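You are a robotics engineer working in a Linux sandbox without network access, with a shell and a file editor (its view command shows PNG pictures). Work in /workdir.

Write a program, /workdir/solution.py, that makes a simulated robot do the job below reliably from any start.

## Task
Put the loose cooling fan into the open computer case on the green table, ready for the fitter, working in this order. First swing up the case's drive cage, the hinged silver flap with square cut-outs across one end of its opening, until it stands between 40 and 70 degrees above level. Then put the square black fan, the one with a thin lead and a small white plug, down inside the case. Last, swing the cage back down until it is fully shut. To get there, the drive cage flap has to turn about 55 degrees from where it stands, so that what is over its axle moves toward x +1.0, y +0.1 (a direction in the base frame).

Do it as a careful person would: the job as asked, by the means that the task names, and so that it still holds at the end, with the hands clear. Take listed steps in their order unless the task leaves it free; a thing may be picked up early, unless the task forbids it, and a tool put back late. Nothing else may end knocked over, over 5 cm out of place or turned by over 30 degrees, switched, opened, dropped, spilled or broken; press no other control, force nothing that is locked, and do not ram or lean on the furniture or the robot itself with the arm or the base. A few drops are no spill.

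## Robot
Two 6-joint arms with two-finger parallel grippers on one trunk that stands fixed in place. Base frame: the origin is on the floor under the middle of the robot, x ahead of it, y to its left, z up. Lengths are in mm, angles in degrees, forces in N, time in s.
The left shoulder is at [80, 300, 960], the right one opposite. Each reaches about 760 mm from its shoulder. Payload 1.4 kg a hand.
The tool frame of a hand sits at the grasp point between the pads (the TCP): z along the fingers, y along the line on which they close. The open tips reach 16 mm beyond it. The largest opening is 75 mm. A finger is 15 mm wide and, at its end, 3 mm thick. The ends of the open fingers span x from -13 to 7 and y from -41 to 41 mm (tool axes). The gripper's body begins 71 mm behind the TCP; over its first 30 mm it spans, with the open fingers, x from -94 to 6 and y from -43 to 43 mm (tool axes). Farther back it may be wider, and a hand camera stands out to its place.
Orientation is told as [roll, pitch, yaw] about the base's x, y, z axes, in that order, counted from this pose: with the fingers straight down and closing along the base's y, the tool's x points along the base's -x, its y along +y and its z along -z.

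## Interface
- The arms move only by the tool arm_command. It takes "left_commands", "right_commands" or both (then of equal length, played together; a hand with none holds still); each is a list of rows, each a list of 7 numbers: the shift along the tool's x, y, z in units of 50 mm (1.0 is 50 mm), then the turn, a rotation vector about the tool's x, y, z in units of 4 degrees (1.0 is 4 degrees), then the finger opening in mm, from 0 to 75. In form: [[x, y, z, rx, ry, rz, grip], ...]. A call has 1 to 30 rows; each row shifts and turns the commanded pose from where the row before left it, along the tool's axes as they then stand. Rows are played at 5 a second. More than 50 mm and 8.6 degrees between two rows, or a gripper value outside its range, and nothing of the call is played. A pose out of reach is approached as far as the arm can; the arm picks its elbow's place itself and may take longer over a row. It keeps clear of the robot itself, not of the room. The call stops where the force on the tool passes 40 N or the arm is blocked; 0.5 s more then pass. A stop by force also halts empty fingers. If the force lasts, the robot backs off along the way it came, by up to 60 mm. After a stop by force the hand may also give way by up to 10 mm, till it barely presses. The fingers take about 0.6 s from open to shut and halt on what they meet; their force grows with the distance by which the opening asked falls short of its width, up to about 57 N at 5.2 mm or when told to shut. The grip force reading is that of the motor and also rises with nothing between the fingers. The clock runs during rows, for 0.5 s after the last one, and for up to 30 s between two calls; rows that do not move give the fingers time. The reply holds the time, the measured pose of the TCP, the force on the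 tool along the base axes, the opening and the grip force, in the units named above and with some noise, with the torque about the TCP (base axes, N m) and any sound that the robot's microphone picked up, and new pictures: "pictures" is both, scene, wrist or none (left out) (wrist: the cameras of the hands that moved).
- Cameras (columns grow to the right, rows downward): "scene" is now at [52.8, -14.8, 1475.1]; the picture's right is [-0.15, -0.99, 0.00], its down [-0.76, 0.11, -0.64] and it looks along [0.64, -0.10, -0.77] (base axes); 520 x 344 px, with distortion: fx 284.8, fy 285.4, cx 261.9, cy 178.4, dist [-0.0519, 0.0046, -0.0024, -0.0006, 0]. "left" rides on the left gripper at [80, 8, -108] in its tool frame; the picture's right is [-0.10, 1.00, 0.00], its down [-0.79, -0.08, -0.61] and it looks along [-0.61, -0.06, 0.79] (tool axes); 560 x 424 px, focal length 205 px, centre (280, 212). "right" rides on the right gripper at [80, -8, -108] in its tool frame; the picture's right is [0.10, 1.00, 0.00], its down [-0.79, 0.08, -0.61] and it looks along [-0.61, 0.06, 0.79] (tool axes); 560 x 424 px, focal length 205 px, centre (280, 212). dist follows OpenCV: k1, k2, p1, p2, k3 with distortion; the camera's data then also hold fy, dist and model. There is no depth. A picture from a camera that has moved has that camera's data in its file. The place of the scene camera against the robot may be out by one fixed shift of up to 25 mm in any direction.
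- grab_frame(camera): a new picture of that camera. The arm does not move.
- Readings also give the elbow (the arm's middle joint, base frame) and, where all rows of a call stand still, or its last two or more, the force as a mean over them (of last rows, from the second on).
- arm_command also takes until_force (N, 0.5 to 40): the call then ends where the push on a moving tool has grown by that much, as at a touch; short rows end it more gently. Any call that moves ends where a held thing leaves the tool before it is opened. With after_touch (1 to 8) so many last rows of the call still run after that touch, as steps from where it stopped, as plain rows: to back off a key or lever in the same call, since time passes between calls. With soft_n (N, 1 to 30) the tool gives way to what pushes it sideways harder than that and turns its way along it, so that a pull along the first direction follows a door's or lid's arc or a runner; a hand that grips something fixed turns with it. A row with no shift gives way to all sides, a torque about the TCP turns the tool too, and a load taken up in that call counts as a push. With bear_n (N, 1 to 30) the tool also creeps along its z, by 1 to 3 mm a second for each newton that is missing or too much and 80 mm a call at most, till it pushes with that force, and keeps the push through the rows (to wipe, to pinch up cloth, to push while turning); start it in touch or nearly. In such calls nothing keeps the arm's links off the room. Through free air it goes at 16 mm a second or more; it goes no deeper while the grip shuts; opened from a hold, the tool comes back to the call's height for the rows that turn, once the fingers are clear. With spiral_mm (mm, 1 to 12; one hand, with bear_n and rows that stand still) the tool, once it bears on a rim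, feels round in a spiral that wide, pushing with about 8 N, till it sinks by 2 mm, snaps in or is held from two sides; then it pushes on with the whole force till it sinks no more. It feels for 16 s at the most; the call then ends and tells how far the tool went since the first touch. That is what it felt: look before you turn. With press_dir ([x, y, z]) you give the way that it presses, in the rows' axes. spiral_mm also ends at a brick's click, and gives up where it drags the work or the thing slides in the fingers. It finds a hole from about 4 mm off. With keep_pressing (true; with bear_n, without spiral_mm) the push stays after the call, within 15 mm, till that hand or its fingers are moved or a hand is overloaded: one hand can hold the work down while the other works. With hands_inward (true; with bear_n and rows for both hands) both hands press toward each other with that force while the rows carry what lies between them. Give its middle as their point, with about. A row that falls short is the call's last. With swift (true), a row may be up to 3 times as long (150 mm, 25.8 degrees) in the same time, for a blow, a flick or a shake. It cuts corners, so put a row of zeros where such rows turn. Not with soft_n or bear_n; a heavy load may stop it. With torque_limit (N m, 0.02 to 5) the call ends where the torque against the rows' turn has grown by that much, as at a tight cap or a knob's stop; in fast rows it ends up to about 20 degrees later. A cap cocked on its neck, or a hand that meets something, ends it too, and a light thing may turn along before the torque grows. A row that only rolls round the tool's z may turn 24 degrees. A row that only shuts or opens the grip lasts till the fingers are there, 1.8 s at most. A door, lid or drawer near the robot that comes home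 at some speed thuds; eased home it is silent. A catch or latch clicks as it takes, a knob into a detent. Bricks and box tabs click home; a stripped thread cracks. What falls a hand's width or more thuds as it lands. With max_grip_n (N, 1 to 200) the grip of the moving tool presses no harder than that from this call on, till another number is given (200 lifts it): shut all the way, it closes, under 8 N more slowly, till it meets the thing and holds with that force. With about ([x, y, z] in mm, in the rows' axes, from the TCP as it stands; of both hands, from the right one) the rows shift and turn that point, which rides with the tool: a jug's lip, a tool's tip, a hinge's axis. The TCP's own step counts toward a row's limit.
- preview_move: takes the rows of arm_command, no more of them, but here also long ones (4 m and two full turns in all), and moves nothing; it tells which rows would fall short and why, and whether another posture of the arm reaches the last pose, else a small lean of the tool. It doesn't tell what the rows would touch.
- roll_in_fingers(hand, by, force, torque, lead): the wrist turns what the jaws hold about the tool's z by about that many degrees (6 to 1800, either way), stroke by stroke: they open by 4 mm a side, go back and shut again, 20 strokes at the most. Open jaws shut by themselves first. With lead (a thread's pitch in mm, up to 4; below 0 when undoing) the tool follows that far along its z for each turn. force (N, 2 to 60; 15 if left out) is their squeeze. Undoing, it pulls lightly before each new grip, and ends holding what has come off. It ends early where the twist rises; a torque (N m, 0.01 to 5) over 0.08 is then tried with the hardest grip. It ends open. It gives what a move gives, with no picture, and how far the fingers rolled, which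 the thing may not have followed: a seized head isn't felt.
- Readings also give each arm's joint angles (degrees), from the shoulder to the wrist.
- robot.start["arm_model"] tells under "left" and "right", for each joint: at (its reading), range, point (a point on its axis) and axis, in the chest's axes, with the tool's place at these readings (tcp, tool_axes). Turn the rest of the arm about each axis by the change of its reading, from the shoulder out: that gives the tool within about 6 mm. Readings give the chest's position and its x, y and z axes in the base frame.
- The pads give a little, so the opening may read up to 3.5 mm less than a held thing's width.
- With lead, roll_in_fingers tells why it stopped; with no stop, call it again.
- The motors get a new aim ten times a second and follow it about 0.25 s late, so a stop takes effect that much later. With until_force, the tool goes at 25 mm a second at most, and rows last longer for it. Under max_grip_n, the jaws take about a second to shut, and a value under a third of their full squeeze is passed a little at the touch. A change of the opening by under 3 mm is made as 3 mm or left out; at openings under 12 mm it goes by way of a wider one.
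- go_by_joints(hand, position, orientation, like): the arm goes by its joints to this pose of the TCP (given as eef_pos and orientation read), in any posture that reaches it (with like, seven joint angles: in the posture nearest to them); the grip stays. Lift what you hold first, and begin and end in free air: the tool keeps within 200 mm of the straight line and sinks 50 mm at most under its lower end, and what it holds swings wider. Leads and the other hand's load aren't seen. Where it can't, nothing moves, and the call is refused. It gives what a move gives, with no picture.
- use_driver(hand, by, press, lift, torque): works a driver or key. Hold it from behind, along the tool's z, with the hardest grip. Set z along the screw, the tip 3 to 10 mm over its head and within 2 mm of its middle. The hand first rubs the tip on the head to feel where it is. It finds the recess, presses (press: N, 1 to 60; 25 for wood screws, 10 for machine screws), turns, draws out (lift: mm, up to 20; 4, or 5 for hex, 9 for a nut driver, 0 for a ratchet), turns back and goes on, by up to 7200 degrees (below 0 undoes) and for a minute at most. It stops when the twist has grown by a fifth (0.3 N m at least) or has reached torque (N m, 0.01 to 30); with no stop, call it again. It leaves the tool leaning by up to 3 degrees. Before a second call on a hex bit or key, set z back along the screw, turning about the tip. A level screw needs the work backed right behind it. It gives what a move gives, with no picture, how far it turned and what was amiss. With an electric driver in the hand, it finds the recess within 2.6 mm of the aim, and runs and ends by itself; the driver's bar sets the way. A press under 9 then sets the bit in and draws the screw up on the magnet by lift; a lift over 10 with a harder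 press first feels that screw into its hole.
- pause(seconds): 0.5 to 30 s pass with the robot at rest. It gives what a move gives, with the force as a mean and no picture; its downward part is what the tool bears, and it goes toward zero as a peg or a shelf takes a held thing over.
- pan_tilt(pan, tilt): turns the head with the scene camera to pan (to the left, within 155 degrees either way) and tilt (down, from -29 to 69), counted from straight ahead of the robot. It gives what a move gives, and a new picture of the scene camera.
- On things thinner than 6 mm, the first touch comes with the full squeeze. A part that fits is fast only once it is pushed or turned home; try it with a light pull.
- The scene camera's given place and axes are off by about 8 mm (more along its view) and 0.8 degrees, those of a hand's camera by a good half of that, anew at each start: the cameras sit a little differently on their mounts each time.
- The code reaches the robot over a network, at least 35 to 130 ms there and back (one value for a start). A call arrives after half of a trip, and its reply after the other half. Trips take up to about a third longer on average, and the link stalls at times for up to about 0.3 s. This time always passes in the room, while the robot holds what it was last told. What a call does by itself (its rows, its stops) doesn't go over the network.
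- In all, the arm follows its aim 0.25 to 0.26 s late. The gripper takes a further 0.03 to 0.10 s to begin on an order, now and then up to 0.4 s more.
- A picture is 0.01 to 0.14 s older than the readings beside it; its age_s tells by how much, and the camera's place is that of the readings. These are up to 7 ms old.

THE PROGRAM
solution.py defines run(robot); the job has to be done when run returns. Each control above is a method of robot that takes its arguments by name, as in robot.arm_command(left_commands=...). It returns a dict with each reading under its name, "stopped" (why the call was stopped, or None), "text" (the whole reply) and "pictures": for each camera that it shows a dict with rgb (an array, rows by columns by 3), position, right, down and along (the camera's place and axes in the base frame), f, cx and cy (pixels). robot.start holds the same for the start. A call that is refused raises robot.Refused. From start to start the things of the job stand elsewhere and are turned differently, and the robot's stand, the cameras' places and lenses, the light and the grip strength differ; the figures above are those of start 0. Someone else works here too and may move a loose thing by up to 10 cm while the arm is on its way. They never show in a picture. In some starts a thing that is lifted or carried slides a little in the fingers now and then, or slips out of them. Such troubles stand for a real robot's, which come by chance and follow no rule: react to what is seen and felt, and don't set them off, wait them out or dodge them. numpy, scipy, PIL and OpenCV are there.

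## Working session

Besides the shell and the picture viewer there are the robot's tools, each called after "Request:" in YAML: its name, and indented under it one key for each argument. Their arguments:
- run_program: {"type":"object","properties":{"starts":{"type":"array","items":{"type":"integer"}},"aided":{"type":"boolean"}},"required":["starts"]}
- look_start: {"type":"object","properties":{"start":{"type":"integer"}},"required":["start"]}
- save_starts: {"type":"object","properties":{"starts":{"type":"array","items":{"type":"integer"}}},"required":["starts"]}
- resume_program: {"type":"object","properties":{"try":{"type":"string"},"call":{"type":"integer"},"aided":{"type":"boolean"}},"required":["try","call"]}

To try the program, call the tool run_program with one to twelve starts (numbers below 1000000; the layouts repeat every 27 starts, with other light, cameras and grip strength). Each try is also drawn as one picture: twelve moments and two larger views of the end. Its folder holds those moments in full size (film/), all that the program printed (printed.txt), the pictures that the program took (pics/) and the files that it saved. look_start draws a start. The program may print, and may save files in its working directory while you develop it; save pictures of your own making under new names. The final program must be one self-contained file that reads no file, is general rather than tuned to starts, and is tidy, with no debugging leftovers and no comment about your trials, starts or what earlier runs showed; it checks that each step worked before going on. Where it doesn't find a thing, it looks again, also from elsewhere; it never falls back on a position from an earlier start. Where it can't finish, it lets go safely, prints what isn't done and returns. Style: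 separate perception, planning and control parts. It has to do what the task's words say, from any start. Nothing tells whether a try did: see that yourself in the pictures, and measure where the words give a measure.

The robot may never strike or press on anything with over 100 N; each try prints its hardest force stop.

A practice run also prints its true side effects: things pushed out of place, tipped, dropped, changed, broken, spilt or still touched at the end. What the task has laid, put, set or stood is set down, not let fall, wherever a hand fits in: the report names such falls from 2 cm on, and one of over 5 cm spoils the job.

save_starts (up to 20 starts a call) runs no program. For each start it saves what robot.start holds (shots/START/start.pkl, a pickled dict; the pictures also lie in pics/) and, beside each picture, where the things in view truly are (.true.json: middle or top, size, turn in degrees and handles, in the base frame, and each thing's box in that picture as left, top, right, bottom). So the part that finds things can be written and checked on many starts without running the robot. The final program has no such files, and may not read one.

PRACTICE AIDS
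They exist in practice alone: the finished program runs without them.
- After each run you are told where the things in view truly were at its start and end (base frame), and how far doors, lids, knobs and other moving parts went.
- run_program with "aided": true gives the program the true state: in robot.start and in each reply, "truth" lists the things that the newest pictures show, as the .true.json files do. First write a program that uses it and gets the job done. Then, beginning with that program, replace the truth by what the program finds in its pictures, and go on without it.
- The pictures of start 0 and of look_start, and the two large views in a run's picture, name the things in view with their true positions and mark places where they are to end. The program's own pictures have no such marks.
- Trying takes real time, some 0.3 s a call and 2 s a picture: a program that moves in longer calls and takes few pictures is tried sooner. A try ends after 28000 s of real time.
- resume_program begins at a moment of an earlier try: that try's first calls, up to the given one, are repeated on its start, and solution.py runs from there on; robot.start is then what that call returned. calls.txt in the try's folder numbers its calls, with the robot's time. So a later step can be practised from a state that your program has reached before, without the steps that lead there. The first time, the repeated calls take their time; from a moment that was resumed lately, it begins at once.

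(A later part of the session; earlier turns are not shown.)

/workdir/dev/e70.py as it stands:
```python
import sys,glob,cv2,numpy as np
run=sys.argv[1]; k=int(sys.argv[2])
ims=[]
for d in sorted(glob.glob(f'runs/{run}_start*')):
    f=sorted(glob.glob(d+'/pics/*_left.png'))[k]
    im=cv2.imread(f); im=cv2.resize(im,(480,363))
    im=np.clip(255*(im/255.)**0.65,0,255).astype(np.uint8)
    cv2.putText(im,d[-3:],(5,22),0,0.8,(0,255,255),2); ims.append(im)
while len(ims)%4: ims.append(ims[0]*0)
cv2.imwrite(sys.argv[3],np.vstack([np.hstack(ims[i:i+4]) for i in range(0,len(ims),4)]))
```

```bash
cd /workdir; for s in 062_start143 062_start149 062_start152 063_start156 063_start159 063_start160 063_start161 063_start155; do echo == $s; ls runs/$s/pics | grep png | tr '\n' ' ' | sed 's/.png//g; s/_left/L/g; s/_right/R/g; s/_scene/S/g'; echo; awk '{ if ($4=="pan_tilt") printf("\n[%s] ", $1); else printf("%.1f ", $2-p); p=$2 }' runs/$s/calls.txt | sed -n '3,$p' | cut -c1-200; echo; done
```

```text
== 062_start143
000L 000R 000S 002L 006R 009S 012L 015L 048L 053R 056S 059R 066R 071R 100S 102R 106R 111R 134R 157R 162R 166R 171R 214L 217L 240L 
[44] 7.4 0.7 12.4 0.8 0.7 0.8 0.7 0.8 3.6 0.8 0.7 0.8 4.1 0.7 0.8 0.7 0.8 1.3 1.2 2.1 2.8 0.7 0.8 0.9 0.8 1.8 0.7 0.8 1.3 0.8 1.9 1.2 1.3 1.4 1.7 2.2 
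[81] 6.9 0.7 9.9 0.8 0.7 3.0 0.9 0.8 0.7 0.8 3.4 0.7 0.8 0.7 0.8 1.3 1.2 2.1 5.4 1.1 0.8 0.7 1.0 0.7 1.8 0.9 1.0 1.2 4.3 0.8 3.1 2.0 1.1 1.2 1.1 1.3 3.4 1.5 1.6 1.5 1.8 1.3 1.4 1.6 1.5 1.2 1.3 3.9 2.6

== 062_start149
000L 000R 000S 002L 006R 009R 010S 013L 016L 049L 054R 057S 060R 067R 071R 098S 100R 104R 106R 135S 137R 141R 144R 165R 192R 196R 201R 205R 245L 249L 273L 
[44] 6.6 0.8 11.6 0.8 0.8 0.8 0.8 0.8 3.2 0.8 0.8 3.8 0.8 0.9 0.8 0.9 1.3 1.2 2.2 2.5 0.8 1.6 0.8 0.8 1.1 0.8 2.0 1.2 1.2 1.4 1.8 0.8 2.5 
[78] 6.9 0.8 8.5 1.0 0.8 3.3 0.8 3.6 0.8 0.8 0.8 0.8 1.4 1.2 2.2 4.4 1.2 1.0 0.8 0.8 1.8 0.8 0.8 1.2 0.8 1.8 1.2 1.2 1.4 1.0 0.8 3.7 
[111] 6.6 0.8 11.3 1.0 0.8 3.4 0.9 0.9 3.9 0.8 0.8 0.8 0.8 1.4 1.2 2.2 5.4 1.2 0.8 1.0 0.8 1.8 1.0 1.0 1.4 5.1 0.8 4.3 2.0 1.1 1.5 1.0 0.8 0.8 0.8 1.3 3.0 1.8 1.5 1.7 1.4 1.4 1.4 1.6 1.2 1.4 1.4 4.4 2

== 062_start152
000L 000R 000S 002L 005L 007R 010S 014L 017L 049L 054R 057S 060R 065R 071R 097S 100R 107R 112R 136R 161R 166R 170R 175R 217L 221L 246L 
[45] 8.3 0.8 11.5 0.8 0.8 0.7 4.0 1.0 0.7 0.8 0.7 4.2 0.8 0.7 0.8 0.7 1.4 1.2 2.1 2.8 0.8 1.6 0.7 0.8 1.4 0.8 2.4 1.2 1.3 1.2 1.8 3.8 
[78] 8.7 0.8 10.2 0.8 0.7 0.8 0.7 0.8 3.2 0.7 0.8 0.7 0.8 3.3 0.8 0.8 0.8 0.7 1.4 1.0 2.1 5.5 1.4 0.9 0.8 0.8 0.9 0.8 1.7 1.2 0.9 1.4 4.0 0.8 3.1 1.7 1.3 1.2 0.9 1.4 3.4 2.0 2.2 2.0 1.5 1.6 1.6 1.5 1.

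== 063_start156
000L 000R 000S 002L 006R 009R 010S 013L 016L 048L 053R 056S 059R 064R 070R 096S 099R 104R 109R 131R 155R 159R 164R 168R 210L 213L 238L 
[44] 8.1 0.8 11.1 0.8 0.8 0.8 3.6 0.8 0.8 0.8 0.8 4.2 1.1 1.0 0.7 0.8 1.4 1.4 2.2 2.8 0.8 1.6 0.8 0.7 1.4 0.9 2.0 1.2 1.4 1.3 1.9 3.0 
[77] 8.4 0.8 10.3 0.9 0.8 0.7 2.7 0.8 0.8 0.8 0.7 3.0 0.7 0.8 0.8 0.8 1.4 1.1 2.2 5.4 1.2 0.8 0.8 0.7 1.8 1.0 1.0 1.3 5.7 0.7 4.2 1.8 1.0 1.1 1.0 1.4 3.0 1.7 1.7 1.4 1.7 1.4 1.5 1.4 1.5 1.2 1.4 4.3 2.

== 063_start159
000L 000R 000S 002L 005L 007R 010S 013L 015L 049L 054R 057S 060R 064R 066R 095S 097R 102R 107R 131R 156R 161R 165R 170R 210L 214L 239L 
[44] 8.3 0.8 12.2 0.9 0.8 3.5 0.8 3.4 0.8 0.9 1.0 0.9 1.8 1.2 2.3 3.4 1.3 0.8 0.9 1.9 0.8 0.9 1.4 0.8 1.9 1.3 1.4 1.5 1.8 3.9 
[75] 7.5 0.8 9.7 0.8 0.9 0.8 3.6 0.9 0.8 0.8 0.9 3.3 0.8 1.0 1.1 0.9 1.2 1.0 2.3 5.3 1.2 0.9 0.8 0.9 1.0 0.9 1.9 1.0 1.0 1.5 4.1 0.8 3.9 2.0 1.3 1.3 1.0 1.5 3.6 1.9 2.0 1.7 1.7 1.7 1.9 1.8 1.5 1.4 1.6

== 063_start160
000L 000R 000S 002L 006R 009R 010S 013L 016L 046L 051R 054S 057R 064R 070R 098S 100R 106R 109R 130R 155R 159R 164R 168R 210L 213L 236L 
[42] 8.0 0.8 12.1 0.8 1.0 0.8 0.8 0.8 3.4 0.8 0.8 0.8 0.8 4.0 0.8 0.9 0.8 0.8 1.4 1.2 2.3 3.4 1.2 0.8 1.8 0.9 0.8 1.2 0.8 1.8 1.2 1.5 1.3 1.7 0.8 3.8 
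[79] 7.9 0.8 10.6 0.8 0.8 0.8 2.5 0.8 0.8 3.4 0.8 0.8 0.8 0.8 1.5 1.2 2.2 5.4 1.2 1.0 0.9 2.2 1.0 1.0 1.5 5.4 0.9 3.6 2.5 1.0 1.1 1.2 0.8 1.4 3.0 1.8 1.8 1.6 1.4 1.5 1.4 1.6 1.4 1.4 1.5 4.1 2.4 2.6 0.

== 063_start161
000L 000R 000S 002L 005L 007R 010S 013L 016S 019L 022L 053L 058R 061S 064R 071R 076R 106S 108R 112R 115R 137R 162R 167R 171R 176R 217L 221L 245L 
[12] 10.5 0.8 5.4 0.8 3.7 0.8 0.9 1.0 1.0 1.0 1.0 1.0 0.9 1.0 1.0 1.0 0.9 1.0 1.0 1.0 1.0 1.0 1.1 0.9 1.1 1.2 1.2 1.6 1.6 0.8 9.0 10.4 0.8 9.4 
[47] 8.1 0.8 11.4 0.8 0.8 0.7 0.8 0.8 3.7 0.8 0.7 0.8 3.3 0.8 0.8 0.8 0.7 1.4 1.2 2.2 3.6 1.2 0.9 1.0 1.0 0.8 1.8 0.9 0.8 1.4 0.8 1.8 1.2 1.3 1.4 1.8 3.0 
[85] 7.0 0.7 10.4 1.0 0.8 3.2 0.7 0.8 3.6 0.8 0.8 0.8 0.8 1.6 1.2 2.2 5.4 1.2 0.8 1.0 0.7 1.6 1.0 1.0 1.4 4.4 0.8 3.8 2.2 1.3 1.1 1.0 0.8 0.9 1.4 3.4 1.7 2.0 1.4 1.5 1.4 1.5 1.6 1.6 1.4 1.3 4.5 1.7 2.

== 063_start155
000L 000R 000S 002L 006R 008S 011L 014L 056L 059L 086L 091R 094S 097R 101R 106R 130R 155R 159R 164R 168R 213L 217L 238L 
[76] 8.1 0.8 11.6 0.8 0.7 3.6 1.0 0.8 0.7 0.8 3.7 0.8 0.7 0.9 0.7 1.4 1.1 2.2 5.1 1.0 0.8 0.7 1.0 0.7 1.8 0.9 1.0 1.1 5.0 0.8 3.3 2.1 1.1 1.1 1.0 0.7 1.4 3.3 1.3 1.6 1.3 1.6 1.3 1.4 1.3 1.8 1.1 1.4 3.
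```

```bash
cd /workdir; for d in runs/068_start*; do echo "$d: printed=[$(cat $d/printed.txt | head -c 300)]"; ls $d/pics | grep png | tr '\n' ' ' | sed 's/.png//g; s/_left/L/g; s/_right/R/g; s/_scene/S/g'; echo; done; s=068_start165; awk '{ if ($4=="pan_tilt") printf("\n[%s] ", $1); else printf("%.1f ", $2-p); p=$2 }' runs/$s/calls.txt | sed -n '3,$p' | cut -c1-240; python3 dev/e70.py 068 -1 dev/a.png; cmp solution.py runs/068_start165/solution.py && echo same; grep -n "open(\|pickle\|truth\|DEBUG\|start [0-9]" solution.py; python3 -m pyflakes solution.py 2>/dev/null; awk 'length>120' solution.py | wc -l
```

```text
runs/068_start165: printed=[]
000L 000R 000S 002L 005L 007R 010S 013L 015L 049L 054R 057S 060R 067R 073R 101S 103R 111R 117R 142R 168R 172R 176R 181R 224L 226S 228L 232L 257L 
runs/068_start166: printed=[]
000L 000R 000S 002L 006R 008S 011L 013L 045L 050R 053S 056R 063R 068R 094R 122R 126R 131R 135R 178L 182L 207L 
runs/068_start167: printed=[]
000L 000R 000S 002L 006R 008S 011L 014L 047L 052R 055S 058R 062R 068R 093R 119R 123R 128R 133R 177L 181L 205L 
[45] 5.7 0.8 5.7 1.0 0.7 0.8 0.8 0.8 2.6 0.8 0.7 0.8 0.8 2.6 0.9 0.8 0.8 0.7 1.4 1.2 2.2 2.8 1.1 0.9 1.7 0.8 0.8 1.4 0.8 1.9 1.2 1.2 1.4 1.8 3.0 
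[81] 6.3 0.8 7.6 0.9 0.8 0.8 0.8 0.7 2.6 0.8 0.8 0.8 0.7 2.7 0.7 0.8 0.8 0.9 1.4 1.2 2.2 5.4 1.2 0.8 0.9 0.8 0.8 0.9 0.8 1.7 1.0 1.0 1.5 5.2 0.8 2.7 1.5 1.2 1.2 1.0 1.4 3.3 1.6 2.5 1.5 1.5 1.4 1.4 1.6 1.6 1.4 1.3 2.6 2.4 2.6 2.5 0.8 1.4 1.0
[191] 8.3 0.8 7.5 5.5 0.7 5.5 1.0 1.2 1.2 1.8 1.2 1.2 1.1 1.2 1.2 1.2 1.2 0.7 5.4 5.5 5.4 5.4 5.3 5.4 2.0 2.4 0.8 6.8 
same
0
```

View /workdir/dev/a.png

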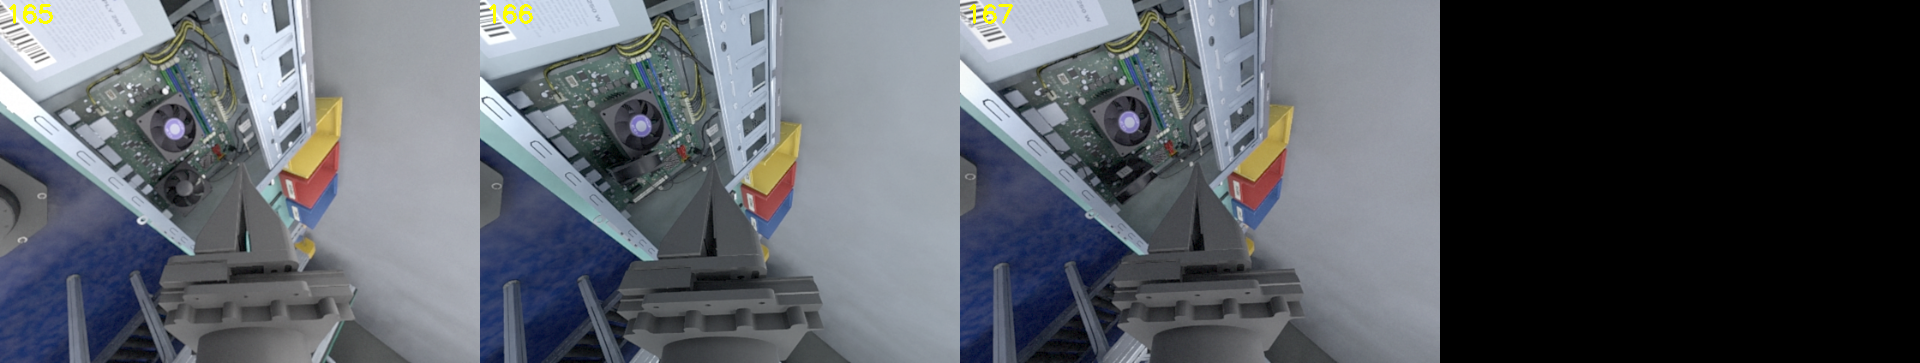

